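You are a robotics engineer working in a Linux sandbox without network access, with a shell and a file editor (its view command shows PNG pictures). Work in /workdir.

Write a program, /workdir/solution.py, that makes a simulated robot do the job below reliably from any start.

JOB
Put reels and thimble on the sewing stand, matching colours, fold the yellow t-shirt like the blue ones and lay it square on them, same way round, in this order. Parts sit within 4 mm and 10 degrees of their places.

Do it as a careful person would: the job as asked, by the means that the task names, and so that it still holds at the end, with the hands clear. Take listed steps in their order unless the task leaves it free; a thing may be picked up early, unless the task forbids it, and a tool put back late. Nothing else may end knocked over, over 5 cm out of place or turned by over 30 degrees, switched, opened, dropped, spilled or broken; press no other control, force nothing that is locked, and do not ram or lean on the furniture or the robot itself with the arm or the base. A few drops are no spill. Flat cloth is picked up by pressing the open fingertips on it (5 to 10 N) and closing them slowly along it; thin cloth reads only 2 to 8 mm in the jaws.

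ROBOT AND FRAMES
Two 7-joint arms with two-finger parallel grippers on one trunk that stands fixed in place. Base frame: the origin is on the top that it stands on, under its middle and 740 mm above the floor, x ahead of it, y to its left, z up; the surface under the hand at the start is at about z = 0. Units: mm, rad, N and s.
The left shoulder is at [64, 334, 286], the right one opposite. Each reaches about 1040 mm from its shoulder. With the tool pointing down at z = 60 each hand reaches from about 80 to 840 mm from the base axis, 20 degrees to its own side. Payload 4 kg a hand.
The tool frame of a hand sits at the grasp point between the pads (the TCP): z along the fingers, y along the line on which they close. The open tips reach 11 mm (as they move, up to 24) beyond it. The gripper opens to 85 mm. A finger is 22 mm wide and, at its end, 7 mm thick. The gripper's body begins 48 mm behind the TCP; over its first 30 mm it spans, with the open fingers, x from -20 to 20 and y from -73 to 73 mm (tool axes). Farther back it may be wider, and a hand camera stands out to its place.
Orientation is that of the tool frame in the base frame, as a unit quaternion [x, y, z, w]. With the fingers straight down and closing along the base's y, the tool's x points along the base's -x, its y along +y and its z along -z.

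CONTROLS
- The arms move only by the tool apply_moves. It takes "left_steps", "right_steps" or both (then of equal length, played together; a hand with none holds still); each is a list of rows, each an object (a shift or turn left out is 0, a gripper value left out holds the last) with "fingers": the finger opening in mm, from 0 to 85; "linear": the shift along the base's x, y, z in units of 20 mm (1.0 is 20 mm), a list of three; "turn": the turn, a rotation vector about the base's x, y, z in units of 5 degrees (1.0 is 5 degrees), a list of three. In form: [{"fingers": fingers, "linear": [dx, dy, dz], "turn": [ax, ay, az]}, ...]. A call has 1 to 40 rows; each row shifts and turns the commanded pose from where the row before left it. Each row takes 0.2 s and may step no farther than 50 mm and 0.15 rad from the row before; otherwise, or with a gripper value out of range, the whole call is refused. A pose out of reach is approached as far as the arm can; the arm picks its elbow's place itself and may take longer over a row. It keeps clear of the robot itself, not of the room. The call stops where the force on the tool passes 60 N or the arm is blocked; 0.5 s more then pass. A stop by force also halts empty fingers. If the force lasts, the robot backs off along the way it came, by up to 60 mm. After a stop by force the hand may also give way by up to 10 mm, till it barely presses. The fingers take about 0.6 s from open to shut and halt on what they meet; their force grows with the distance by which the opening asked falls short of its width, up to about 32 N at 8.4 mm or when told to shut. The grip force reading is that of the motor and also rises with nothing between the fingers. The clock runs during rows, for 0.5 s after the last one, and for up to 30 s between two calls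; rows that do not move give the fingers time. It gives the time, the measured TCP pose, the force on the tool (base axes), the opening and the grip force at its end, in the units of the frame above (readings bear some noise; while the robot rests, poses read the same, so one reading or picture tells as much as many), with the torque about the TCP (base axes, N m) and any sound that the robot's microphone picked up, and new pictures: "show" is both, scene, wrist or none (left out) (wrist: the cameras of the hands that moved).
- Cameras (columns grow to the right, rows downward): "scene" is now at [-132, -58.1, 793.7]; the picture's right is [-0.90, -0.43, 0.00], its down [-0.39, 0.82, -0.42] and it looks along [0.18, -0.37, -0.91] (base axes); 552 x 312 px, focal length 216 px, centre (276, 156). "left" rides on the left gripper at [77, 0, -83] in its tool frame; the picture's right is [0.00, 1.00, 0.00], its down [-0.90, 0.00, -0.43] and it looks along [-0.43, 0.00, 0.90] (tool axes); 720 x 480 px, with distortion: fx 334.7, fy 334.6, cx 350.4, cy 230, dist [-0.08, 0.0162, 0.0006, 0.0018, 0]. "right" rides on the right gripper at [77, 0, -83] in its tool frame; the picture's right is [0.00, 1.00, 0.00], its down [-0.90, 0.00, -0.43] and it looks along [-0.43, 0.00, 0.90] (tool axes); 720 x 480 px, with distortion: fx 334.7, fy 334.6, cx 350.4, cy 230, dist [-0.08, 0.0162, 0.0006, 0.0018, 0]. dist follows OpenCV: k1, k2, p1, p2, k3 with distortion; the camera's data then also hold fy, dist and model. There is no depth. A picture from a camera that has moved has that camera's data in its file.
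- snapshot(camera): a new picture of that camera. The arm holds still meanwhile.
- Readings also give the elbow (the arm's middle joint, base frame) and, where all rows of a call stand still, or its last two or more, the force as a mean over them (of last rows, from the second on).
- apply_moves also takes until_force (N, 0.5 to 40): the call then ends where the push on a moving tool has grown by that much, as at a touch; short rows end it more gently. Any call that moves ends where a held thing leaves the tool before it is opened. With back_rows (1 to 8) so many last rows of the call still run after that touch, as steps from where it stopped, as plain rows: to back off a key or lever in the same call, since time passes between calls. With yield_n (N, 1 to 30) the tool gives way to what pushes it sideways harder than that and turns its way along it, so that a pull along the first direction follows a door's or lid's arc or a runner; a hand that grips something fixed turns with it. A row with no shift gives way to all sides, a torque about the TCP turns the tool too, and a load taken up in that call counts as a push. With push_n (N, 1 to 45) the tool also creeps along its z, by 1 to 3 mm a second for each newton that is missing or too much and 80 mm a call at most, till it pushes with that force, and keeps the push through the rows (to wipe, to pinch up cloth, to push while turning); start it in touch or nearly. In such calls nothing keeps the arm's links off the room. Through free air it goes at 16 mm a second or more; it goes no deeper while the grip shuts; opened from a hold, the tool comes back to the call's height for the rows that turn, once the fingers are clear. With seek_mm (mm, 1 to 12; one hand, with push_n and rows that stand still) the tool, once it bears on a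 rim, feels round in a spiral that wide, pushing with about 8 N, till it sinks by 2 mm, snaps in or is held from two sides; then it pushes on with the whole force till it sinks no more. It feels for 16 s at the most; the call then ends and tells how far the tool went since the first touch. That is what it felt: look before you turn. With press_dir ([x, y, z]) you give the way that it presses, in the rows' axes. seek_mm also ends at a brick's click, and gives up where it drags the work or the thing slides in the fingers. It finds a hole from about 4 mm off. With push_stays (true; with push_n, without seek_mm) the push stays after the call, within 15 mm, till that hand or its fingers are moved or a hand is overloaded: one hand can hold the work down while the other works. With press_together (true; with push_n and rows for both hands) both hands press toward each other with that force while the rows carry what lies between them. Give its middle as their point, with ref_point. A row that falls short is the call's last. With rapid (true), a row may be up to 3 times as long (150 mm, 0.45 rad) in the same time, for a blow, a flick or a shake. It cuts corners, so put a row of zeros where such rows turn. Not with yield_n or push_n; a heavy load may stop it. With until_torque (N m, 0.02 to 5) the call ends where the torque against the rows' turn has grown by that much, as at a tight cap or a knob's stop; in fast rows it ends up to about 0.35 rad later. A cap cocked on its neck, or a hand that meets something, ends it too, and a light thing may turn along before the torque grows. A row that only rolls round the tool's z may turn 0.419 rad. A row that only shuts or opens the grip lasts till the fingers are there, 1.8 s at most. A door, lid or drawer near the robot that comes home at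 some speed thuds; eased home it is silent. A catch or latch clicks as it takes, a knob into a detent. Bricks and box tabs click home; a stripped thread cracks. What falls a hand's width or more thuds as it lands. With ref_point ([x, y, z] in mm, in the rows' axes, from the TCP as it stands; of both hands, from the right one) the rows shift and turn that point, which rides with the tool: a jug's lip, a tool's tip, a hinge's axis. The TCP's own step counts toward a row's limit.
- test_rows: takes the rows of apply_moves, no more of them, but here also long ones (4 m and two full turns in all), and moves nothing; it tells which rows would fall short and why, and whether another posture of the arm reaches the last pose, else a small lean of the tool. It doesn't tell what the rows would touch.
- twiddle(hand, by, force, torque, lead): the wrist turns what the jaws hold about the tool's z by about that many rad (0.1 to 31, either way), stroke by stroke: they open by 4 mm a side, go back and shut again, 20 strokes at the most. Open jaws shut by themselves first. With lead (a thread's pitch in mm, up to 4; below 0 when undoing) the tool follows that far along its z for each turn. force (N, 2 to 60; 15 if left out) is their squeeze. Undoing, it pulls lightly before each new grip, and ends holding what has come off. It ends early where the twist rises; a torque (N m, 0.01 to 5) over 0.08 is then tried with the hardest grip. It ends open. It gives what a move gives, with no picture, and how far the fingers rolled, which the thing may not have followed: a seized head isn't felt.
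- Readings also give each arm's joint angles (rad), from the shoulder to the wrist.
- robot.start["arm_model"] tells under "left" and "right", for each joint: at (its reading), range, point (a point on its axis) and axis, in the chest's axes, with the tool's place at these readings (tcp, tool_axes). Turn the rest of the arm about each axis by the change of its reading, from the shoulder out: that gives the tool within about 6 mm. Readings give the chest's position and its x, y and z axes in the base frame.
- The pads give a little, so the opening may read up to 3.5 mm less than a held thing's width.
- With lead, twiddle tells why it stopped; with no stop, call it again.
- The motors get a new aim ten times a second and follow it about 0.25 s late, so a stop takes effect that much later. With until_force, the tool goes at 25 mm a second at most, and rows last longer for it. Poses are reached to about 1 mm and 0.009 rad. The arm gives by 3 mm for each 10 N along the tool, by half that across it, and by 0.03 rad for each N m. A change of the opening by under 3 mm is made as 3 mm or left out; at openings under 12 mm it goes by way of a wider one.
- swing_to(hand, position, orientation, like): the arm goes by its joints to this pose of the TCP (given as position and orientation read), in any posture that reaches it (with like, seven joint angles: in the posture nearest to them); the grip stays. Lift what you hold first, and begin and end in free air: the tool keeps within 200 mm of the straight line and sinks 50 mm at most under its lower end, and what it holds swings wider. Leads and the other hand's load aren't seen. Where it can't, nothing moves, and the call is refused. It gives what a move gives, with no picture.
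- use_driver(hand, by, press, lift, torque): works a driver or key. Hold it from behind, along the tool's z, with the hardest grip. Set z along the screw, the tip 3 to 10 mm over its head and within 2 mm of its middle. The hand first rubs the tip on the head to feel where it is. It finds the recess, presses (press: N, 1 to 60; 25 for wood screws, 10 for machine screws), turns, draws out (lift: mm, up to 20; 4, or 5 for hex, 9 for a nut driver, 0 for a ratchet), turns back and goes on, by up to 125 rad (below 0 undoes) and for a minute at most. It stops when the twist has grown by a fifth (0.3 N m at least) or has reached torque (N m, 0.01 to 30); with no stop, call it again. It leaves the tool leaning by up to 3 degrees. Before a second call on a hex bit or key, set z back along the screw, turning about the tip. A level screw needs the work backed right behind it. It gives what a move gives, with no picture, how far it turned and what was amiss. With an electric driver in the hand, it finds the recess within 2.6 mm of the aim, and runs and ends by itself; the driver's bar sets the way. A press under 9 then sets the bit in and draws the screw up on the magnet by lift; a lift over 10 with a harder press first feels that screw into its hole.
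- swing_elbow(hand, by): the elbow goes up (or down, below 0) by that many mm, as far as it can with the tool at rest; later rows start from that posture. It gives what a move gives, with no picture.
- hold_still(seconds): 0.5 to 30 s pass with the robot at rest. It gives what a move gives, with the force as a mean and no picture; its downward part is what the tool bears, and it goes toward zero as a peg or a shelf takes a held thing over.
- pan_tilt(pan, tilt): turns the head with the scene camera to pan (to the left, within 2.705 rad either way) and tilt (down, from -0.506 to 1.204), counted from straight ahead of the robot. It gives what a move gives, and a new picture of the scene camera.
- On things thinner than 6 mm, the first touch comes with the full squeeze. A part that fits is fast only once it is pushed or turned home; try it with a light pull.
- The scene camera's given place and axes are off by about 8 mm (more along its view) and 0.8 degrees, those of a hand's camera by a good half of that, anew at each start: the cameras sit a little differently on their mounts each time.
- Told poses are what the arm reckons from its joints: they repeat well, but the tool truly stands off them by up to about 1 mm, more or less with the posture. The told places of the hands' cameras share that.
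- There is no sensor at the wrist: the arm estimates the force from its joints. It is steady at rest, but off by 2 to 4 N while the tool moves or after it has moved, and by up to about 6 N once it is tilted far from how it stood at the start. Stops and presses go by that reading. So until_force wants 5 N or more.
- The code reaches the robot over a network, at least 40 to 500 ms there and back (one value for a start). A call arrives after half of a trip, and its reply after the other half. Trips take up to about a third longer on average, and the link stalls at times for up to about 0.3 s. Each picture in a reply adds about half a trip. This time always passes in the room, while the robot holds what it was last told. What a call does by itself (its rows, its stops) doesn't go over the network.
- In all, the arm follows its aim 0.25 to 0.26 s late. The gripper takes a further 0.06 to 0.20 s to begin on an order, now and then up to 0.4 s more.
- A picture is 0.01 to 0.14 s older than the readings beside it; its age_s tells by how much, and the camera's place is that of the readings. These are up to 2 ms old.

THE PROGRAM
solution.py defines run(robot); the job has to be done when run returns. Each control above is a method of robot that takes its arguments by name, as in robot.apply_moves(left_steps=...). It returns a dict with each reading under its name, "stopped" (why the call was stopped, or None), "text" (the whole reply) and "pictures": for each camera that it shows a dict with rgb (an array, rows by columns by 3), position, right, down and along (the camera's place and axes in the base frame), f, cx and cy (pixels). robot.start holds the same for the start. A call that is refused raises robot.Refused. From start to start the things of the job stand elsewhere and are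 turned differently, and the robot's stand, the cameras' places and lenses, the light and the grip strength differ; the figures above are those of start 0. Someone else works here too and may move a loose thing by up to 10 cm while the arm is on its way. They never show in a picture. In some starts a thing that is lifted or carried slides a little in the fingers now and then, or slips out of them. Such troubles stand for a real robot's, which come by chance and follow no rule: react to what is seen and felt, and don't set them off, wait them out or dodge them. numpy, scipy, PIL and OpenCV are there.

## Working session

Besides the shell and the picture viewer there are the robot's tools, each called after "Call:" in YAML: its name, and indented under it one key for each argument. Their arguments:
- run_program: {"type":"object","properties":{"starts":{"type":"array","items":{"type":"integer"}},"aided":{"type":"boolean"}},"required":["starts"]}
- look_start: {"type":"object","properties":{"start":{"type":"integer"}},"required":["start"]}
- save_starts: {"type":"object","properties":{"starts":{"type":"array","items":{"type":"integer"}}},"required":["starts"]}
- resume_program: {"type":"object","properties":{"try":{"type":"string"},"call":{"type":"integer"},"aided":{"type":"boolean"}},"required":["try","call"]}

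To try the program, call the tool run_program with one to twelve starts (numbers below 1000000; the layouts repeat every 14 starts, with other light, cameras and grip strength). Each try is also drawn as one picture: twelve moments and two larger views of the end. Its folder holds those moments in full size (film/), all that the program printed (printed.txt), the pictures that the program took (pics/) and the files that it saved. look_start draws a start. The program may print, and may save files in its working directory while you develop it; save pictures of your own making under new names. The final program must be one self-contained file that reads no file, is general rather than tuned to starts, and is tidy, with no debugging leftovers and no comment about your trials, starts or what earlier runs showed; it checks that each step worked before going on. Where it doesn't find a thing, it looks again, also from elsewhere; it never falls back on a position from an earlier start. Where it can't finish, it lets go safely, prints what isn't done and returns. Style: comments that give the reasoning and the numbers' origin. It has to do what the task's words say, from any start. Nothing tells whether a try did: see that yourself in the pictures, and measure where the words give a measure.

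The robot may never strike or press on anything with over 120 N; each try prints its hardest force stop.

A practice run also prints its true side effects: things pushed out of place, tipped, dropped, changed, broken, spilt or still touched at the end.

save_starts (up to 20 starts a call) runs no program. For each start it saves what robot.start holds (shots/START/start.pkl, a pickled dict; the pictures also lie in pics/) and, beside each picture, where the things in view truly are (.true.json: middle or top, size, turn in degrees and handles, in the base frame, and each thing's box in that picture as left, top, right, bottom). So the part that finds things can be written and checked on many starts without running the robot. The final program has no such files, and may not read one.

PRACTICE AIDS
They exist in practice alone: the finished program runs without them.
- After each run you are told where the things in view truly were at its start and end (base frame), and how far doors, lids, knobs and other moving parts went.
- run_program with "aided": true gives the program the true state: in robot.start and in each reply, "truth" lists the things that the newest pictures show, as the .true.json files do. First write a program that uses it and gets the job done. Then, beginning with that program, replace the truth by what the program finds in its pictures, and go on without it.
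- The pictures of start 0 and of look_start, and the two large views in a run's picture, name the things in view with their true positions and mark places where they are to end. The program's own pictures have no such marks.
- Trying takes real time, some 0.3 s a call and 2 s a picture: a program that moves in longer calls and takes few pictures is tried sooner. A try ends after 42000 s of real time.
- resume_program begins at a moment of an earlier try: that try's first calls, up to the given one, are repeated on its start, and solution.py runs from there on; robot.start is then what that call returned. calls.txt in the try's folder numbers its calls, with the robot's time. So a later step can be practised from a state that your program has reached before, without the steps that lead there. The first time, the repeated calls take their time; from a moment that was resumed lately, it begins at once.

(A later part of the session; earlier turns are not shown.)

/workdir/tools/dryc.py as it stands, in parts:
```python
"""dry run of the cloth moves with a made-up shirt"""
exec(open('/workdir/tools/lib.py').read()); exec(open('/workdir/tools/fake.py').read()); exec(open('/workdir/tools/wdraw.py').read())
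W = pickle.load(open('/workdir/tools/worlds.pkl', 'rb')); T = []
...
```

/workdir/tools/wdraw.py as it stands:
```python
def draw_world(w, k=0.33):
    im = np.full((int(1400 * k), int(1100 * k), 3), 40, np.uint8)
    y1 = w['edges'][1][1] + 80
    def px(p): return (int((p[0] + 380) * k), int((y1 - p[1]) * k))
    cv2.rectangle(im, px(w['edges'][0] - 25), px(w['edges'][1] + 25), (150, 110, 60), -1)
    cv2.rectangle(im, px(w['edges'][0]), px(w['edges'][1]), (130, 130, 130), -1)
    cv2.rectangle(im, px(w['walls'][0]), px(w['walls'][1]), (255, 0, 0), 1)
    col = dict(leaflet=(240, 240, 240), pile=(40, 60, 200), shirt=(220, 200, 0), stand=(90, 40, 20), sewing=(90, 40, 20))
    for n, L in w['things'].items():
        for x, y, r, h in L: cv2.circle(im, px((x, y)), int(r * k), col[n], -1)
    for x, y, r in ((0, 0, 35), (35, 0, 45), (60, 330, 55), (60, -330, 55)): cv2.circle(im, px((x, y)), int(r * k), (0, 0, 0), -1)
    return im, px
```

```bash
cd /workdir && sed -n 262,290p /tmp/d1.txt | cut -c1-260; cat tools/lib.py | head -20; grep -n "ARMS" -B8 -A3 tools/fake.py
```

```text
apply look_from 8 130 [513,227,383] [0.2,0.3,-0.1,1.2,0.0,1.6,-0.2] [450,-177,369] [0.0,0.5,-0.3,1.1,-0.1,1.8,1.7] 
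apply look_from 8 133 [513,227,383] [0.2,0.3,-0.1,1.2,0.0,1.6,-0.2] [418,-239,361] [-0.1,0.5,-0.5,1.2,0.1,1.9,2.7] 
   NEAT {'a': 0.0}
   CHOSEN 5.3 [-1.6 -1.6] [483.8  10.3   2. ] [ 267.9 -182.6   -1.4]
apply take 10 135 [433,193,351] [0.3,0.3,-0.1,1.4,0.1,1.5,-0.6] [502,-205,335] [-0.1,0.4,-0.3,1.3,-0.2,1.5,1.7] 
apply take 9 138 [361,162,323] [0.4,0.2,-0.1,1.6,0.0,1.5,-1.0] [577,-166,309] [0.3,0.3,0.0,1.5,0.0,1.0,0.4] 
apply take 9 140 [319,-5,243] [0.7,0.3,-0.2,1.8,-0.1,1.0,-1.3] [631,20,237] [0.7,0.6,0.2,1.5,0.3,0.5,-0.3] 
apply take 9 143 [352,-47,213] [0.1,0.5,-0.5,1.9,-0.6,0.7,-0.3] [601,79,204] [1.7,1.3,1.2,1.7,0.7,0.3,-1.3]  ARMS -70 7/6
swing pinch 0 144 [352,-47,213] [0.1,0.5,-0.5,1.9,-0.6,0.7,-0.3] [601,79,204] [1.1,0.9,0.0,1.6,1.8,1.2,-1.8] 
apply pinch 11 147 [382,-37,167] [0.8,0.4,-0.1,1.8,0.1,0.7,-1.1] [568,62,159] [0.9,0.8,-0.2,1.7,1.6,1.0,-2.5]  ARMS -40 6/4
apply pinch 11 150 [401,-30,138] [1.0,0.6,0.0,1.7,0.3,0.8,-1.1] [553,51,135] [0.6,0.8,-0.4,1.5,1.1,0.9,-2.2]  ARMS -37 5/4
apply pinch 11 153 [409,-26,55] [1.2,0.7,0.2,1.8,0.4,0.6,-1.7] [553,45,57] [0.3,1.1,-0.8,1.1,0.8,1.2,-0.6]  ARMS -13 6/5
apply pinch 12 156 [408,-26,33] [1.2,0.8,0.2,1.8,0.4,0.6,-1.7] [553,45,30] [0.3,1.2,-0.8,1.1,0.8,1.2,-0.6] 
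apply pinch 1 157 [409,-27,55] [1.2,0.8,0.3,1.7,0.3,0.6,-1.7] [553,45,30] [0.3,1.2,-0.8,1.1,0.8,1.2,-0.6] 
apply pinch 12 160 [409,-27,31] [1.2,0.8,0.3,1.8,0.3,0.6,-1.7] [553,45,30] [0.3,1.2,-0.8,1.1,0.8,1.2,-0.6] 
swing carry 0 162 [409,-27,31] [1.2,0.8,0.3,1.8,0.3,0.6,-1.7] [553,45,30] [0.6,1.0,-0.0,1.1,-0.0,1.0,-0.2] 
apply carry 14 166 [412,93,315] [-0.3,0.3,-0.9,1.6,-0.0,1.2,-0.0] [539,4,316] [0.6,0.6,0.2,0.9,-0.3,1.5,-1.0] 
swing carry 0 167 [412,93,315] [0.4,0.2,0.0,1.6,-0.3,1.2,0.2] [539,4,316] [0.6,0.6,0.2,0.9,-0.3,1.5,-1.0] 
apply carry 13 170 [385,55,430] [0.3,0.2,-0.2,1.3,-0.3,1.6,1.2] [364,-97,431] [0.8,0.2,0.4,1.2,-0.2,1.8,-2.2] 
apply carry 13 174 [328,-80,417] [0.5,0.3,-0.5,1.3,-0.2,1.4,2.1] [190,-123,408] [0.5,0.2,0.6,1.9,-0.7,2.0,-2.7] 
apply carry 23 180 [346,-167,80] [0.8,0.9,-0.2,1.3,0.0,1.0,2.0] [198,-207,75] [0.1,0.8,0.5,2.4,-0.9,1.1,-1.6] 
apply let_go 1 180 [346,-167,80] [0.8,0.9,-0.2,1.3,0.0,1.0,2.0] [198,-207,75] [0.1,0.8,0.5,2.4,-0.9,1.1,-1.6] 
apply let_go 3 182 [354,-163,159] [0.8,0.8,-0.2,1.2,-0.0,1.2,2.0] [219,-238,138] [0.1,0.6,0.6,2.3,-0.7,1.3,-1.8] 
swing lay 0 183 [354,-163,159] [0.8,0.8,-0.2,1.2,-0.0,1.2,2.0] [219,-238,138] [-0.3,0.5,0.0,2.3,-0.5,1.1,-2.1] 
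apply lay 10 186 [429,-136,199] [0.9,0.7,0.1,1.1,-0.2,1.2,1.0] [282,-259,181] [-0.3,0.5,-0.3,1.9,-0.2,1.4,-1.6] 
apply lay 10 188 [505,-112,239] [0.9,0.8,0.4,0.9,-0.3,1.5,-0.1] [339,-279,226] [-0.3,0.4,-0.6,1.8,0.1,1.4,-0.8] 
apply lay 10 191 [299,-46,316] [1.4,0.4,0.6,1.4,-0.2,1.4,-0.8] [307,-347,315] [-0.6,0.3,-0.7,1.7,0.1,1.7,-0.1] 
  finish 191  ARMS -70 7/6  ARMS -40 6/4  ARMS -37 5/4  ARMS -13 6/5;apply make_way 8 193 [489,197,379] [0.7,0.4,0.7,1.2,-0.2,1.6,0.2] [307,-347,315] [-0.6,0.3,-0.7,1.7,0.1,1.7,-0.1] 
apply look_from 8 195 [489,197,379] [0.7,0.4,0.7,1.2,-0.2,1.6,0.2] [344,-311,330] [-0.6,0.5,-0.9,1.5,0.2,1.8,0.6] 
import glob, sys
for _f in sorted(glob.glob('/workdir/src/[a-z]_*.py')): exec(compile(open(_f).read(), _f, 'exec'))
def load(f):
    """picture saved by Spy -> View, json"""
    f = f.rsplit('.', 1)[0]; j = json.load(open(f + '.json')); pic = dict(j['cam'], rgb=cv2.imread(f + '.png')[..., ::-1].copy())
    return View(pic), j
def tool(st, h): return vec(*st[h + '_position']), Rot.from_quat(st[h + '_orientation']).as_matrix()
def grid(T, cols, out='/workdir/pics/m.png'):
    H = max(t.shape[0] for t in T); W = max(t.shape[1] for t in T)
    T = [np.pad(np.uint8(np.clip(t, 0, 255)), ((0, H - t.shape[0] + 2), (0, W - t.shape[1] + 2), (0, 0))) for t in T]
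    while len(T) % cols: T.append(T[0] * 0)
    cv2.imwrite(out, np.vstack([np.hstack(T[i:i + cols]) for i in range(0, len(T), cols)])[..., ::-1])
def text(im, s, p=(3, 13), c=(255, 255, 255)):
    p = tuple(int(a) for a in p); cv2.putText(im, s, p, 0, 0.42, (0, 0, 0), 3); cv2.putText(im, s, p, 0, 0.42, c, 1); return im
43-                if (ep > 3 or er > .03) and 'SHORT' not in text: text += f'\nSHORT {h} row {i} {ep:.0f}mm {er:.2f}rad q={np.round(s.q[h], 2).tolist()}'
44-            s.t += dt
45-            B = [s.arm[h].pose(s.q[h])[2] for h in HANDS]; rad = s.arm['left'].radius
46-            G = norm(B[0][:, None] - B[1]) - rad[:, None] - rad
47-            if G.min() < gap: gap = G.min(); gw = '%d/%d' % np.unravel_index(G.argmin(), G.shape)
48-            for h, b in zip(HANDS, B) if s.room else ():
49-                G = (np.minimum(s.room.gap(b), b[:, 2]) - rad)[1:-2]
50-                if G.min() < wgap: wgap = G.min(); ww = f'{h[0]}{G.argmin() + 1}@' + ','.join(str(int(a)) for a in b[G.argmin() + 1])
51:        if gap < 20: text += f'\nARMS {gap:.0f} {gw}'
52-        if wgap < 0: text += f'\nROOM {wgap:.0f} {ww}'
53-        if jump > .6: text += f'\nJUMP {jump:.1f}'
54-        if text: s.bad.append(text.replace('\n', ' '))
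```

```bash
cd /workdir && sed 's#/workdir/src/#/workdir/old/src_031/#' tools/lib.py > /tmp/lib031.py && sed 's#/workdir/tools/lib.py#/tmp/lib031.py#' tools/dryc.py > /tmp/dryc031.py && LOG=1 python3 /tmp/dryc031.py 7:0 2>&1 | grep -A16 "CHOSEN 5" | cut -c1-260; for d in runs/028*1015* runs/028* runs/030* runs/031*; do n=${d##*start}; [ $((n % 14)) = 7 ] && echo $d; done 2>/dev/null | sort -u
```

```text
runs/028_start1015
runs/028_start1029
runs/030_start1043
runs/030_start1057
runs/031_start1071
```

```bash
cd /workdir && LOG=1 python3 /tmp/dryc031.py 7:0 > /tmp/o.txt 2>&1; grep -n "CHOSEN" /tmp/o.txt | cut -c1-200; tail -5 /tmp/o.txt | cut -c1-300; grep -n "ARMS" /tmp/o.txt | cut -c1-260; ls old/src_031
```

```text
37:   CHOSEN 0.6 -0.89
58:   CHOSEN 2.9 [-1.6  1.6] [495.5 156.5   0.7]
72:   CHOSEN 6.4 [-1.6 -1.6] [481.8  33.8   2.3] [ 267.9 -182.6   -1.4]
   PUSH right [-30.9 167.2  -0. ] 0.54
apply push 11 252 [489,197,379] [0.7,0.4,0.6,1.2,-0.2,1.6,0.2] [311,-382,139] [-0.8,0.4,-0.1,2.1,-0.4,1.0,2.6] 
apply push 36 260 [489,197,379] [0.7,0.4,0.6,1.2,-0.2,1.6,0.2] [280,-215,139] [-0.5,0.3,-0.4,2.4,-0.6,0.7,2.4] 
   PUSH left [-4.4 -0.8 -0. ] 0.0
  out 260; cpu 49
76:apply take 10 144 [365,-56,215] [0.5,0.3,-0.3,1.9,-0.1,0.6,-1.5] [583,139,207] [1.3,1.2,0.4,0.7,0.7,1.5,-0.5]  ARMS -63 6/4
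78:apply pinch 16 149 [416,-19,55] [1.1,0.8,0.1,1.7,0.5,0.7,-2.0] [540,83,56] [0.5,1.1,-0.5,1.1,0.5,1.1,-0.3]  ARMS -83 6/3
95:  finish 189  ARMS -63 6/4  ARMS -83 6/3;apply make_way 8 191 [489,197,379] [0.7,0.4,0.7,1.2,-0.2,1.6,0.2] [307,-347,315] [-0.6,0.3,-0.7,1.7,0.1,1.7,-0.1] 
a_base.py
b_motion.py
c_camera.py
d_find.py
e_scene.py
f_parts.py
g_outline.py
h_pair.py
i_shirt.py
y_run.py
z_dev.py
```

```bash
cd /workdir && cp -r src old/src_035 && cp solution.py old/solution_035.py && md5sum solution.py
```

```text
5b7da236b9d177091d2d9c73f6c38699  solution.py
```

Call:
run_program:
  starts: [1076,1077,1078,1079,1080,1081,1082,1083,1084,1085,1086,1087]

```text
start 1076: the program ran to its end; ended at 602 s after 204 calls; force stops 0; side effects: none; picture: runs/035_start1076/film.png
truly, at the start (base frame, mm): sewing stand middle [170.0, -626.0, 31.0], turned 168.0 degrees; green thread reel middle [381.0, -561.0, 19.0], turned 84.0 degrees; blue thread reel middle [402.0, -806.0, 19.0], turned 110.0 degrees; red thread reel middle [430.0, -678.0, 19.0], turned 91.0 degrees; white thread reel middle [322.0, -534.0, 19.0], turned -66.0 degrees; brass thimble middle [426.0, -447.0, 12.0], turned -107.0 degrees; yellow t-shirt middle [256.0, -331.0, 33.0], its own corners (two of the hem, then the upper outer ends) [[281.0, -392.0, 2.0], [285.0, -359.0, 1.0], [208.0, -274.0, 1.0], [314.0, -390.0, 1.0]], the middle of its top edge [244.0, -386.0, 31.0], 21% lying open; leaflet middle [-32.0, -609.0, 133.0], turned 87.0 degrees; folded blue t-shirt middle [222.0, 43.0, 31.0], turned 123.0 degrees; folded blue t-shirt middle [219.0, 54.0, 10.0], turned 121.0 degrees
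truly, at the end (base frame, mm): sewing stand middle [171.0, -626.0, 31.0], turned 168.0 degrees; green thread reel middle [134.0, -649.0, 35.0], turned 105.0 degrees; blue thread reel middle [195.0, -662.0, 35.0], turned 88.0 degrees; red thread reel middle [206.0, -604.0, 35.0], turned 91.0 degrees; white thread reel middle [148.0, -591.0, 35.0], turned -89.0 degrees; brass thimble middle [171.0, -627.0, 56.0], turned -152.0 degrees; yellow t-shirt middle [234.0, 49.0, 53.0], its own corners (two of the hem, then the upper outer ends) [[152.0, -15.0, 43.0], [150.0, 17.0, 43.0], [235.0, 27.0, 43.0], [197.0, 48.0, 54.0]], the middle of its top edge [138.0, -18.0, 51.0], 29% lying open; leaflet middle [-32.0, -609.0, 133.0], turned 87.0 degrees; folded blue t-shirt middle [222.0, 43.0, 31.0], turned 123.0 degrees; folded blue t-shirt middle [219.0, 54.0, 10.0], turned 121.0 degrees

start 1077: the program ran to its end; ended at 526 s after 169 calls; force stops 0; side effects: none; picture: runs/035_start1077/film.png
truly, at the start (base frame, mm): sewing stand middle [124.0, -625.0, 31.0], turned 120.0 degrees; green thread reel middle [440.0, -459.0, 19.0], turned -105.0 degrees; blue thread reel middle [497.0, -673.0, 19.0], turned -74.0 degrees; red thread reel middle [270.0, -578.0, 19.0], turned -141.0 degrees; white thread reel middle [355.0, -400.0, 19.0], turned 82.0 degrees; brass thimble middle [453.0, -632.0, 12.0], turned -95.0 degrees; yellow t-shirt middle [230.0, -243.0, 33.0], its own corners (two of the hem, then the upper outer ends) [[204.0, -304.0, 2.0], [231.0, -284.0, 1.0], [237.0, -169.0, 1.0], [229.0, -326.0, 1.0]], the middle of its top edge [182.0, -273.0, 31.0], 21% lying open; leaflet middle [-95.0, -652.0, 133.0], turned 89.0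 degrees; folded blue t-shirt middle [316.0, -3.0, 31.0], turned 76.0 degrees; folded blue t-shirt middle [320.0, 6.0, 10.0], turned 73.0 degrees
truly, at the end (base frame, mm): sewing stand middle [125.0, -629.0, 31.0], turned 117.0 degrees; green thread reel middle [83.0, -616.0, 35.0], turned -136.0 degrees; blue thread reel middle [112.0, -670.0, 35.0], turned -112.0 degrees; red thread reel middle [164.0, -642.0, 35.0], turned -166.0 degrees; white thread reel middle [137.0, -589.0, 35.0], turned 47.0 degrees; brass thimble middle [125.0, -629.0, 56.0], turned -118.0 degrees; yellow t-shirt middle [326.0, -4.0, 53.0], its own corners (two of the hem, then the upper outer ends) [[226.0, 24.0, 44.0], [237.0, 37.0, 43.0], [322.0, -26.0, 50.0], [296.0, 71.0, 43.0]], the middle of its top edge [216.0, 19.0, 63.0], 26% lying open; leaflet middle [-95.0, -652.0, 133.0], turned 89.0 degrees

start 1078: the program ran to its end; ended at 1547 s after 489 calls; force stops 0; side effects: none; picture: runs/035_start1078/film.png
truly, at the start (base frame, mm): sewing stand middle [76.0, -673.0, 31.0], turned 161.0 degrees; green thread reel middle [327.0, -704.0, 19.0], turned -4.0 degrees; blue thread reel middle [381.0, -575.0, 19.0], turned -59.0 degrees; red thread reel middle [173.0, -440.0, 19.0], turned -121.0 degrees; white thread reel middle [402.0, -435.0, 19.0], turned -100.0 degrees; brass thimble middle [328.0, -450.0, 12.0], turned 49.0 degrees; yellow t-shirt middle [205.0, -246.0, 33.0], its own corners (two of the hem, then the upper outer ends) [[183.0, -308.0, 2.0], [208.0, -286.0, 1.0], [206.0, -171.0, 1.0], [209.0, -329.0, 1.0]], the middle of its top edge [159.0, -279.0, 30.0], 21% lying open; leaflet middle [-140.0, -614.0, 133.0], turned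 87.0 degrees; folded blue t-shirt middle [307.0, 64.0, 31.0], turned 69.0 degrees; folded blue t-shirt middle [312.0, 68.0, 10.0], turned 66.0 degrees
truly, at the end (base frame, mm): sewing stand middle [76.0, -672.0, 31.0], turned 161.0 degrees; green thread reel middle [37.0, -691.0, 35.0], turned -49.0 degrees; blue thread reel middle [95.0, -710.0, 35.0], turned -113.0 degrees; red thread reel middle [115.0, -654.0, 35.0], turned -111.0 degrees; white thread reel middle [57.0, -634.0, 35.0], turned -113.0 degrees; brass thimble middle [77.0, -673.0, 56.0], turned -20.0 degrees; yellow t-shirt middle [311.0, 59.0, 53.0], its own corners (two of the hem, then the upper outer ends) [[210.0, 106.0, 44.0], [255.0, 154.0, 43.0], [292.0, 68.0, 60.0], [302.0, 117.0, 42.0]], the middle of its top edge [217.0, 100.0, 62.0], 28% lying open; leaflet middle [-140.0, -614.0, 133.0], turned 87.0 degrees; folded blue t-shirt middle [307.0, 64.0, 31.0], turned 69.0 degrees; folded blue t-shirt middle [312.0, 68.0, 10.0], turned 66.0 degrees

start 1079: the program ran to its end; ended at 860 s after 267 calls; force stops 0; side effects: none; picture: runs/035_start1079/film.png
truly, at the start (base frame, mm): sewing stand middle [282.0, -581.0, 31.0], turned -64.0 degrees; green thread reel middle [447.0, -422.0, 19.0], turned 62.0 degrees; blue thread reel middle [315.0, -786.0, 19.0], turned 93.0 degrees; red thread reel middle [443.0, -778.0, 19.0], turned 87.0 degrees; white thread reel middle [356.0, -715.0, 19.0], turned -21.0 degrees; brass thimble middle [479.0, -621.0, 12.0], turned 67.0 degrees; yellow t-shirt middle [345.0, -308.0, 33.0], its own corners (two of the hem, then the upper outer ends) [[338.0, -374.0, 2.0], [358.0, -347.0, 1.0], [330.0, -235.0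, 1.0], [368.0, -388.0, 1.0]], the middle of its top edge [308.0, -351.0, 30.0], 21% lying open; leaflet middle [-79.0, -657.0, 133.0], turned 88.0 degrees; folded blue t-shirt middle [317.0, 47.0, 31.0], turned 82.0 degrees; folded blue t-shirt middle [319.0, 61.0, 10.0], turned 80.0 degrees
truly, at the end (base frame, mm): sewing stand middle [286.0, -584.0, 31.0], turned -66.0 degrees; green thread reel middle [327.0, -600.0, 35.0], turned 37.0 degrees; blue thread reel middle [303.0, -544.0, 35.0], turned 154.0 degrees; red thread reel middle [247.0, -569.0, 35.0], turned 85.0 degrees; white thread reel middle [270.0, -624.0, 35.0], turned -24.0 degrees; brass thimble middle [287.0, -584.0, 56.0], turned 64.0 degrees; yellow t-shirt middle [325.0, 49.0, 53.0], its own corners (two of the hem, then the upper outer ends) [[226.0, 52.0, 43.0], [248.0, 89.0, 43.0], [312.0, 51.0, 55.0], [296.0, 101.0, 43.0]], the middle of its top edge [218.0, 71.0, 44.0], 28% lying open; folded blue t-shirt middle [317.0, 47.0, 31.0], turned 82.0 degrees; leaflet middle [-79.0, -657.0, 133.0], turned 88.0 degrees; folded blue t-shirt middle [319.0, 61.0, 10.0], turned 80.0 degrees

start 1080: the program ran to its end; ended at 415 s after 150 calls; force stops 0; side effects: none; picture: runs/035_start1080/film.png
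truly, at the start (base frame, mm): sewing stand middle [153.0, -624.0, 31.0], turned 89.0 degrees; green thread reel middle [256.0, -412.0, 19.0], turned -67.0 degrees; blue thread reel middle [310.0, -438.0, 19.0], turned -79.0 degrees; red thread reel middle [265.0, -666.0, 19.0], turned 176.0 degrees; white thread reel middle [407.0, -468.0, 19.0], turned -24.0 degrees; brass thimble middle [314.0, -604.0, 12.0], turned 59.0 degrees; yellow t-shirt middle [270.0, -225.0, 33.0], its own corners (two of the hem, then the upper outer ends) [[281.0, -291.0, 2.0], [293.0, -260.0, 1.0], [236.0, -159.0, 1.0], [314.0, -296.0, 1.0]], the middle of its top edge [246.0, -276.0, 30.0], 21% lying open; folded blue t-shirt middle [282.0, 69.0, 31.0], turned 105.0 degrees; leaflet middle [-61.0, -624.0, 133.0], turned 98.0 degrees; folded blue t-shirt middle [279.0, 71.0, 10.0], turned 102.0 degrees
truly, at the end (base frame, mm): sewing stand middle [153.0, -625.0, 31.0], turned 89.0 degrees; green thread reel middle [124.0, -594.0, 35.0], turned -111.0 degrees; blue thread reel middle [123.0, -655.0, 35.0], turned -147.0 degrees; red thread reel middle [184.0, -655.0, 35.0], turned 178.0 degrees; white thread reel middle [185.0, -596.0, 35.0], turned -92.0 degrees; brass thimble middle [154.0, -625.0, 56.0], turned 39.0 degrees; yellow t-shirt middle [283.0, 72.0, 54.0], its own corners (two of the hem, then the upper outer ends) [[193.0, 43.0, 44.0], [171.0, 82.0, 43.0], [282.0, 48.0, 43.0], [246.0, 105.0, 53.0]], the middle of its top edge [179.0, 40.0, 49.0], 27% lying open; leaflet middle [-61.0, -624.0, 133.0], turned 98.0 degrees; folded blue t-shirt middle [282.0, 69.0, 31.0], turned 105.0 degrees; folded blue t-shirt middle [279.0, 71.0, 10.0], turned 102.0 degrees

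start 1081: the program ran to its end; ended at 761 s after 256 calls; force stops 0; side effects: none; picture: runs/035_start1081/film.png
truly, at the start (base frame, mm): sewing stand middle [186.0, -593.0, 31.0], turned 161.0 degrees; green thread reel middle [411.0, -551.0, 19.0], turned -38.0 degrees; blue thread reel middle [421.0, -492.0, 19.0], turned -7.0 degrees; red thread reel middle [402.0, -640.0, 19.0], turned 117.0 degrees; white thread reel middle [457.0, -701.0, 19.0], turned -160.0 degrees; brass thimble middle [238.0, -359.0, 12.0], turned 71.0 degrees; yellow t-shirt middle [249.0, -243.0, 33.0], its own corners (two of the hem, then the upper outer ends) [[267.0, -307.0, 2.0], [275.0, -275.0, 1.0], [208.0, -181.0, 1.0], [300.0, -309.0, 1.0]], the middle of its top edge [230.0, -296.0, 30.0], 21% lying open; folded blue t-shirt middle [231.0, -18.0, 31.0], turned 84.0 degrees; folded blue t-shirt middle [234.0, -4.0, 10.0], turned 81.0 degrees
truly, at the end (base frame, mm): sewing stand middle [186.0, -593.0, 31.0], turned 161.0 degrees; green thread reel middle [146.0, -612.0, 35.0], turned -82.0 degrees; blue thread reel middle [204.0, -632.0, 35.0], turned -51.0 degrees; red thread reel middle [226.0, -574.0, 35.0], turned 114.0 degrees; white thread reel middle [167.0, -555.0, 35.0], turned -180.0 degrees; brass thimble middle [187.0, -594.0, 56.0], turned -180.0 degrees; yellow t-shirt middle [246.0, -21.0, 53.0], its own corners (two of the hem, then the upper outer ends) [[141.0, -31.0, 43.0], [146.0, 24.0, 43.0], [255.0, -34.0, 56.0], [213.0, 33.0, 43.0]], the middle of its top edge [134.0, -8.0, 62.0], 28% lying open; leaflet middle [-73.0, -654.0, 133.0], turned 88.0 degrees

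start 1082: the program ran to its end; ended at 582 s after 204 calls; force stops 0; side effects: none; picture: runs/035_start1082/film.png
truly, at the start (base frame, mm): sewing stand middle [263.0, -586.0, 31.0], turned 39.0 degrees; green thread reel middle [429.0, -780.0, 19.0], turned -75.0 degrees; blue thread reel middle [463.0, -573.0, 19.0], turned -153.0 degrees; red thread reel middle [416.0, -445.0, 19.0], turned -2.0 degrees; white thread reel middle [403.0, -691.0, 19.0], turned 153.0 degrees; brass thimble middle [469.0, -623.0, 12.0], turned -167.0 degrees; yellow t-shirt middle [242.0, -334.0, 33.0], its own corners (two of the hem, then the upper outer ends) [[264.0, -397.0, 2.0], [270.0, -364.0, 1.0], [197.0, -274.0, 1.0], [297.0, -396.0, 1.0]], the middle of its top edge [227.0, -388.0, 30.0], 21% lying open; folded blue t-shirt middle [256.0, -22.0, 31.0], turned 75.0 degrees; folded blue t-shirt middle [260.0, -13.0, 10.0], turned 73.0 degrees; leaflet middle [-39.0, -626.0, 133.0], turned 82.0 degrees
truly, at the end (base frame, mm): sewing stand middle [264.0, -587.0, 31.0], turned 40.0 degrees; green thread reel middle [268.0, -544.0, 35.0], turned -66.0 degrees; blue thread reel middle [222.0, -583.0, 35.0], turned -159.0 degrees; red thread reel middle [260.0, -630.0, 35.0], turned -45.0 degrees; white thread reel middle [307.0, -590.0, 35.0], turned 159.0 degrees; brass thimble middle [265.0, -586.0, 56.0], turned -160.0 degrees; yellow t-shirt middle [271.0, -18.0, 53.0], its own corners (two of the hem, then the upper outer ends) [[195.0, 54.0, 43.0], [189.0, 83.0, 43.0], [277.0, -56.0, 51.0], [248.0, 71.0, 43.0]], the middle of its top edge [163.0, 3.0, 46.0], 26% lying open; leaflet middle [-39.0, -626.0, 133.0], turned 82.0 degrees

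start 1083: the program ran to its end; ended at 518 s after 178 calls; force stops 0; side effects: none; picture: runs/035_start1083/film.png
truly, at the start (base frame, mm): sewing stand middle [53.0, -158.0, 31.0], turned -50.0 degrees; green thread reel middle [209.0, -147.0, 19.0], turned -60.0 degrees; blue thread reel middle [330.0, -48.0, 19.0], turned 27.0 degrees; red thread reel middle [212.0, -241.0, 19.0], turned -175.0 degrees; white thread reel middle [293.0, -303.0, 19.0], turned 9.0 degrees; yellow t-shirt middle [219.0, 161.0, 33.0], its own corners (two of the hem, then the upper outer ends) [[214.0, 95.0, 2.0], [233.0, 122.0, 1.0], [202.0, 234.0, 1.0], [245.0, 82.0, 1.0]], the middle of its top edge [183.0, 117.0, 30.0], 21% lying open
truly, at the end (base frame, mm): sewing stand middle [54.0, -157.0, 31.0], turned -50.0 degrees; green thread reel middle [98.0, -161.0, 35.0], turned -59.0 degrees; blue thread reel middle [57.0, -115.0, 35.0], turned -23.0 degrees; red thread reel middle [11.0, -154.0, 35.0], turned 180.0 degrees; white thread reel middle [49.0, -201.0, 35.0], turned -134.0 degrees; brass thimble middle [54.0, -158.0, 56.0], turned 80.0 degrees; yellow t-shirt middle [214.0, 578.0, 52.0], its own corners (two of the hem, then the upper outer ends) [[123.0, 543.0, 43.0], [134.0, 589.0, 43.0], [202.0, 556.0, 43.0], [171.0, 622.0, 52.0]], the middle of its top edge [97.0, 545.0, 43.0], 30% lying open; leaflet middle [-222.0, -188.0, 133.0], turned 84.0 degrees; folded blue t-shirt middle [204.0, 571.0, 10.0], turned 98.0 degrees

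start 1084: the program ran to its end; ended at 1462 s after 441 calls; force stops 0; side effects: none; picture: runs/035_start1084/film.png
truly, at the start (base frame, mm): sewing stand middle [286.0, -639.0, 31.0], turned -7.0 degrees; green thread reel middle [304.0, -800.0, 19.0], turned 168.0 degrees; blue thread reel middle [405.0, -803.0, 19.0], turned 98.0 degrees; red thread reel middle [409.0, -597.0, 19.0], turned 83.0 degrees; white thread reel middle [456.0, -529.0, 19.0], turned -166.0 degrees; brass thimble middle [423.0, -656.0, 12.0], turned 15.0 degrees; yellow t-shirt middle [310.0, -330.0, 33.0], its own corners (two of the hem, then the upper outer ends) [[323.0, -395.0, 2.0], [333.0, -363.0, 1.0], [273.0, -265.0, 1.0], [356.0, -399.0, 1.0]], the middle of its top edge [287.0, -381.0, 30.0], 21% lying open; leaflet middle [-24.0, -612.0, 133.0], turned 81.0 degrees; folded blue t-shirt middle [247.0, 104.0, 31.0], turned 57.0 degrees; folded blue t-shirt middle [255.0, 106.0, 10.0], turned 55.0 degrees
truly, at the end (base frame, mm): sewing stand middle [287.0, -639.0, 31.0], turned -8.0 degrees; green thread reel middle [322.0, -613.0, 35.0], turned -146.0 degrees; blue thread reel middle [262.0, -605.0, 35.0], turned 100.0 degrees; red thread reel middle [254.0, -665.0, 35.0], turned 45.0 degrees; white thread reel middle [314.0, -673.0, 35.0], turned 171.0 degrees; brass thimble middle [288.0, -639.0, 56.0], turned -7.0 degrees; yellow t-shirt middle [254.0, 105.0, 53.0], its own corners (two of the hem, then the upper outer ends) [[141.0, 126.0, 43.0], [181.0, 150.0, 43.0], [210.0, 94.0, 55.0], [257.0, 151.0, 43.0]], the middle of its top edge [166.0, 175.0, 46.0], 28% lying open; leaflet middle [-24.0, -612.0, 133.0], turned 81.0 degrees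; folded blue t-shirt middle [248.0, 104.0, 31.0], turned 57.0 degrees; folded blue t-shirt middle [255.0, 106.0, 10.0], turned 55.0 degrees

start 1085: the program ran to its end; ended at 1962 s after 560 calls; force stops 0; side effects: none; picture: runs/035_start1085/film.png
truly, at the start (base frame, mm): sewing stand middle [204.0, 707.0, 31.0], turned 178.0 degrees; green thread reel middle [201.0, 473.0, 19.0], turned -126.0 degrees; blue thread reel middle [68.0, 632.0, 19.0], turned -85.0 degrees; red thread reel middle [151.0, 578.0, 19.0], turned -63.0 degrees; white thread reel middle [90.0, 708.0, 19.0], turned -43.0 degrees; brass thimble middle [-30.0, 475.0, 12.0], turned 154.0 degrees; yellow t-shirt middle [145.0, 168.0, 33.0], its own corners (two of the hem, then the upper outer ends) [[158.0, 233.0, 2.0], [136.0, 208.0, 1.0], [154.0, 93.0, 1.0], [129.0, 249.0, 1.0]], the middle of its top edge [185.0, 207.0, 30.0], 21% lying open; folded blue t-shirt middle [242.0, -75.0, 31.0], turned -76.0 degrees; folded blue t-shirt middle [244.0, -77.0, 10.0], turned -79.0 degrees
truly, at the end (base frame, mm): sewing stand middle [203.0, 708.0, 31.0], turned 176.0 degrees; green thread reel middle [171.0, 679.0, 35.0], turned -106.0 degrees; blue thread reel middle [233.0, 675.0, 35.0], turned -69.0 degrees; red thread reel middle [235.0, 737.0, 35.0], turned -92.0 degrees; white thread reel middle [174.0, 740.0, 35.0], turned -66.0 degrees; brass thimble middle [202.0, 708.0, 56.0], turned 97.0 degrees; yellow t-shirt middle [226.0, -77.0, 53.0], its own corners (two of the hem, then the upper outer ends) [[321.0, -51.0, 43.0], [328.0, -82.0, 43.0], [230.0, -38.0, 43.0], [241.0, -92.0, 60.0]], the middle of its top edge [331.0, -42.0, 52.0],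 28% lying open; leaflet middle [467.0, 591.0, 133.0], turned -96.0 degrees; folded blue t-shirt middle [234.0, -79.0, 31.0], turned -74.0 degrees; folded blue t-shirt middle [237.0, -79.0, 10.0], turned -73.0 degrees

start 1086: the program ran to its end; ended at 513 s after 185 calls; force stops 0; side effects: none; picture: runs/035_start1086/film.png
truly, at the start (base frame, mm): sewing stand middle [43.0, -689.0, 31.0], turned 105.0 degrees; green thread reel middle [279.0, -743.0, 19.0], turned -140.0 degrees; blue thread reel middle [247.0, -568.0, 19.0], turned 169.0 degrees; red thread reel middle [344.0, -604.0, 19.0], turned 172.0 degrees; white thread reel middle [298.0, -667.0, 19.0], turned -40.0 degrees; brass thimble middle [391.0, -542.0, 12.0], turned -123.0 degrees; yellow t-shirt middle [231.0, -303.0, 33.0], its own corners (two of the hem, then the upper outer ends) [[247.0, -367.0, 2.0], [256.0, -335.0, 1.0], [191.0, -240.0, 1.0], [280.0, -370.0, 1.0]], the middle of its top edge [211.0, -356.0, 30.0], 21% lying open; folded blue t-shirt middle [221.0, 66.0, 31.0], turned 76.0 degrees; folded blue t-shirt middle [225.0, 75.0, 10.0], turned 73.0 degrees
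truly, at the end (base frame, mm): sewing stand middle [44.0, -690.0, 31.0], turned 102.0 degrees; green thread reel middle [8.0, -667.0, 35.0], turned -159.0 degrees; blue thread reel middle [21.0, -726.0, 35.0], turned 121.0 degrees; red thread reel middle [80.0, -712.0, 35.0], turned 121.0 degrees; white thread reel middle [67.0, -654.0, 35.0], turned -83.0 degrees; brass thimble middle [44.0, -691.0, 56.0], turned 160.0 degrees; yellow t-shirt middle [240.0, 61.0, 54.0], its own corners (two of the hem, then the upper outer ends) [[164.0, 89.0, 43.0], [180.0, 94.0, 47.0], [227.0, 58.0, 51.0], [218.0, 146.0, 43.0]], the middle of its top edge [119.0, 69.0, 43.0], 28% lying open; leaflet middle [-184.0, -598.0, 133.0], turned 88.0 degrees; folded blue t-shirt middle [221.0, 66.0, 31.0], turned 76.0 degrees; folded blue t-shirt middle [225.0, 75.0, 10.0], turned 73.0 degrees

start 1087: the program ran to its end; ended at 480 s after 175 calls; force stops 0; side effects: none; picture: runs/035_start1087/film.png
truly, at the start (base frame, mm): sewing stand middle [122.0, -562.0, 31.0], turned 94.0 degrees; green thread reel middle [297.0, -531.0, 19.0], turned 175.0 degrees; blue thread reel middle [355.0, -482.0, 19.0], turned 116.0 degrees; red thread reel middle [406.0, -682.0, 19.0], turned 169.0 degrees; white thread reel middle [397.0, -800.0, 19.0], turned 21.0 degrees; brass thimble middle [485.0, -548.0, 12.0], turned -42.0 degrees; yellow t-shirt middle [354.0, -326.0, 33.0], its own corners (two of the hem, then the upper outer ends) [[364.0, -392.0, 2.0], [376.0, -361.0, 1.0], [321.0, -259.0, 1.0], [397.0, -397.0, 1.0]], the middle of its top edge [329.0, -377.0, 31.0], 21% lying open; folded blue t-shirt middle [330.0, -2.0, 31.0], turned 69.0 degrees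; leaflet middle [-81.0, -668.0, 133.0], turned 90.0 degrees; folded blue t-shirt middle [336.0, 1.0, 10.0], turned 66.0 degrees
truly, at the end (base frame, mm): sewing stand middle [124.0, -564.0, 31.0], turned 96.0 degrees; green thread reel middle [91.0, -538.0, 35.0], turned 153.0 degrees; blue thread reel middle [97.0, -597.0, 35.0], turned 93.0 degrees; red thread reel middle [158.0, -592.0, 35.0], turned 147.0 degrees; white thread reel middle [151.0, -532.0, 35.0], turned -22.0 degrees; brass thimble middle [124.0, -564.0, 56.0], turned -91.0 degrees; yellow t-shirt middle [340.0, -2.0, 52.0], its own corners (two of the hem, then the upper outer ends) [[235.0, 4.0, 43.0], [256.0, 30.0, 43.0], [322.0, -12.0, 56.0], [338.0, 51.0, 43.0]], the middle of its top edge [235.0, 42.0, 45.0], 29% lying open; leaflet middle [-81.0, -668.0, 133.0], turned 90.0 degrees
```

```bash
cd /workdir; for d in runs/035*; do echo "== $d: $(cat $d/printed.txt | cut -c1-300)"; done; cat tools/cleanends.py; python3 tools/cleanends.py 035
```

```text
== runs/035_start1076: 
== runs/035_start1077: 
== runs/035_start1078: 
== runs/035_start1079: 
== runs/035_start1080: 
== runs/035_start1081: 
== runs/035_start1082: 
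== runs/035_start1083: 
== runs/035_start1084: 
== runs/035_start1085: 
== runs/035_start1086: 
== runs/035_start1087: 
"""cleanends.py RUN : last neat view and the bare pile before it, from a clean try's pics; measures the fold"""
exec(open('/workdir/tools/lib.py').read())
OUT=[]
def log(*a): OUT.append(a)
def ld(f):
    return View(dict(json.load(open(f[:-4] + '.json')), rgb=cv2.imread(f)[..., ::-1].copy()))
T=[]
for d in sorted(glob.glob(f'/workdir/runs/{sys.argv[1]}_start*')):
    fs = sorted(f for f in glob.glob(d + '/pics/*.png') if 'scene' not in f); end = bare = None
    for f in fs[::-1]:
        j = json.load(open(f[:-4] + '.json'))
        if not 380 < j['position'][2] < 520: continue
        v = ld(f); k = v.kinds[60:330, 170:550]; y, b = (k == YELLOW).sum(), (k == BLUE).sum()
        kind = YELLOW if y > b else BLUE
        if max(y, b) < 14000: continue
        c = v.ground(np.argwhere(k == kind).mean(0)[::-1] + (170, 60), 50); off = norm(at(c - v.eye))
        if end is None and kind == YELLOW and off < 130 and abs(norm(c - v.eye) - 430) < 25: end = v, c, f
        elif end is not None and b > 14000:
            c = v.ground(np.argwhere(k == BLUE).mean(0)[::-1] + (170, 60), 38)
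            if norm(at(c - v.eye)) < 60: bare = v, c, f; break
        elif end is not None and kind == YELLOW and off < 130 and norm(at(c - end[1])) > 25 and abs(norm(c - v.eye) - 430) < 25 and int(f.split('/')[-1][:3]) > int(end[2].split('/')[-1][:3]) - 12: end = v, c, f
    if not bare: print(d, 'no pair', end and end[2]); continue
    B = Patch([bare[0]], bare[1], BLUE, PILE_HEIGHT - 4); pose, sc = B.matches(lambda *t: B.fit(FOLDED, *t), 4)[0]
    Yp = Patch([end[0]], end[1], YELLOW, PILE_HEIGHT + 14); OUT.clear(); fl = Yp.flaws(pose, B)
    print(d[-4:], bare[2][-13:], end[2][-13:], 'edges', OUT[-1][1], 'out', OUT[-1][2], {k[:4]: round(float(v), 2) for k, v in fl.items()})
    for v, z in ((bare[0], 38), (end[0], 56)):
        pts = placed(np.dstack([*np.meshgrid(np.arange(-125, 126, 1.2), np.arange(45, -245, -1.2))] + [np.full((242, 210), z)]), pose)
        im = np.uint8(np.clip(sample(v.rgb * (130 / np.median(v.rgb[np.abs(v.colour).max(2) < .1], 0)).astype(np.float32), v.project(pts)), 0, 255)).copy()
        if z == 56:
            for p in seen_from(B.rim, pose)[::3]:
                u, w = int((p[0] + 125) / 1.2), int((45 - p[1]) / 1.2)
                if 0 <= u < 210 and 0 <= w < 242: im[w, u] = (0, 255, 255)
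        T.append(text(im, d[-4:]))
grid(T, 6)
1076 /212_left.png /245_left.png edges [-9.7 -6.1  4.7  3.9] out [3.1 4.5 2.7 7.7] {'edge': 0.48, 'size': 0.59, 'stic': 0.38, 'corn': 0.22, 'crea': 0.48, 'coll': 0.41, 'pile': 0.0}
1077 172_right.png 204_right.png edges [ 4.8 -1.6  3.3  3. ] out [2.4 3.8 3.  4.9] {'edge': 0.24, 'size': 0.4, 'stic': 0.42, 'corn': 0.45, 'crea': 0.54, 'coll': 0.34, 'pile': 0.04}
/workdir/runs/035_start1078 no pair None
1079 /284_left.png /316_left.png edges [-1.9 -2.9  8.3  0.7] out [ 2.6  3.9  2.1 12.9] {'edge': 0.42, 'size': 0.33, 'stic': 0.33, 'corn': 0.39, 'crea': 0.5, 'coll': 0.38, 'pile': 0.32}
1080 /151_left.png /186_left.png edges [-11.6  10.7  -7.2  12.7] out [ 2.7  4.8  5.9 11.4] {'edge': 0.63, 'size': 0.19, 'stic': 0.49, 'corn': 1.39, 'crea': 0.67, 'coll': 0.38, 'pile': 0.0}
1081 270_right.png 304_right.png edges [-5.1 -1.7  1.9  2. ] out [2.5 2.8 4.8 8.2] {'edge': 0.25, 'size': 0.12, 'stic': 0.4, 'corn': 0.34, 'crea': 0.57, 'coll': 0.34, 'pile': 0.3}
1082 212_right.png 247_right.png edges [12.  -2.1  4.7 -2.5] out [ 1.6  3.3  3.4 14.9] {'edge': 0.6, 'size': 0.77, 'stic': 0.41, 'corn': 0.58, 'crea': 0.82, 'coll': 0.44, 'pile': 0.18}
1083 /172_left.png /211_left.png edges [-3.   1.8  5.4  5.9] out [ 2.6  5.4  2.4 12.5] {'edge': 0.3, 'size': 0.21, 'stic': 0.45, 'corn': 0.5, 'crea': 0.5, 'coll': 0.35, 'pile': 0.0}
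1084 /465_left.png /501_left.png edges [-2.7 11.   5.5 13.9] out [ 2.   5.9  4.7 13. ] {'edge': 0.7, 'size': 0.2, 'stic': 0.49, 'corn': 0.74, 'crea': 0.49, 'coll': 0.36, 'pile': 0.13}
/workdir/runs/035_start1085 no pair /workdir/runs/035_start1085/pics/611_left.png
1086 /185_left.png /224_left.png edges [ 7.3 -7.   8.6  3.8] out [ 4.6  4.9  2.9 12.9] {'edge': 0.43, 'size': 0.36, 'stic': 0.41, 'corn': 0.31, 'crea': 0.68, 'coll': 0.76, 'pile': 0.0}
1087 103_right.png 212_right.png edges [ 1.9  5.8 14.3  7. ] out [ 2.7  1.6  3.1 11.6] {'edge': 0.71, 'size': 0.46, 'stic': 0.26, 'corn': 0.48, 'crea': 0.48, 'coll': 0.4, 'pile': 0.09}
```

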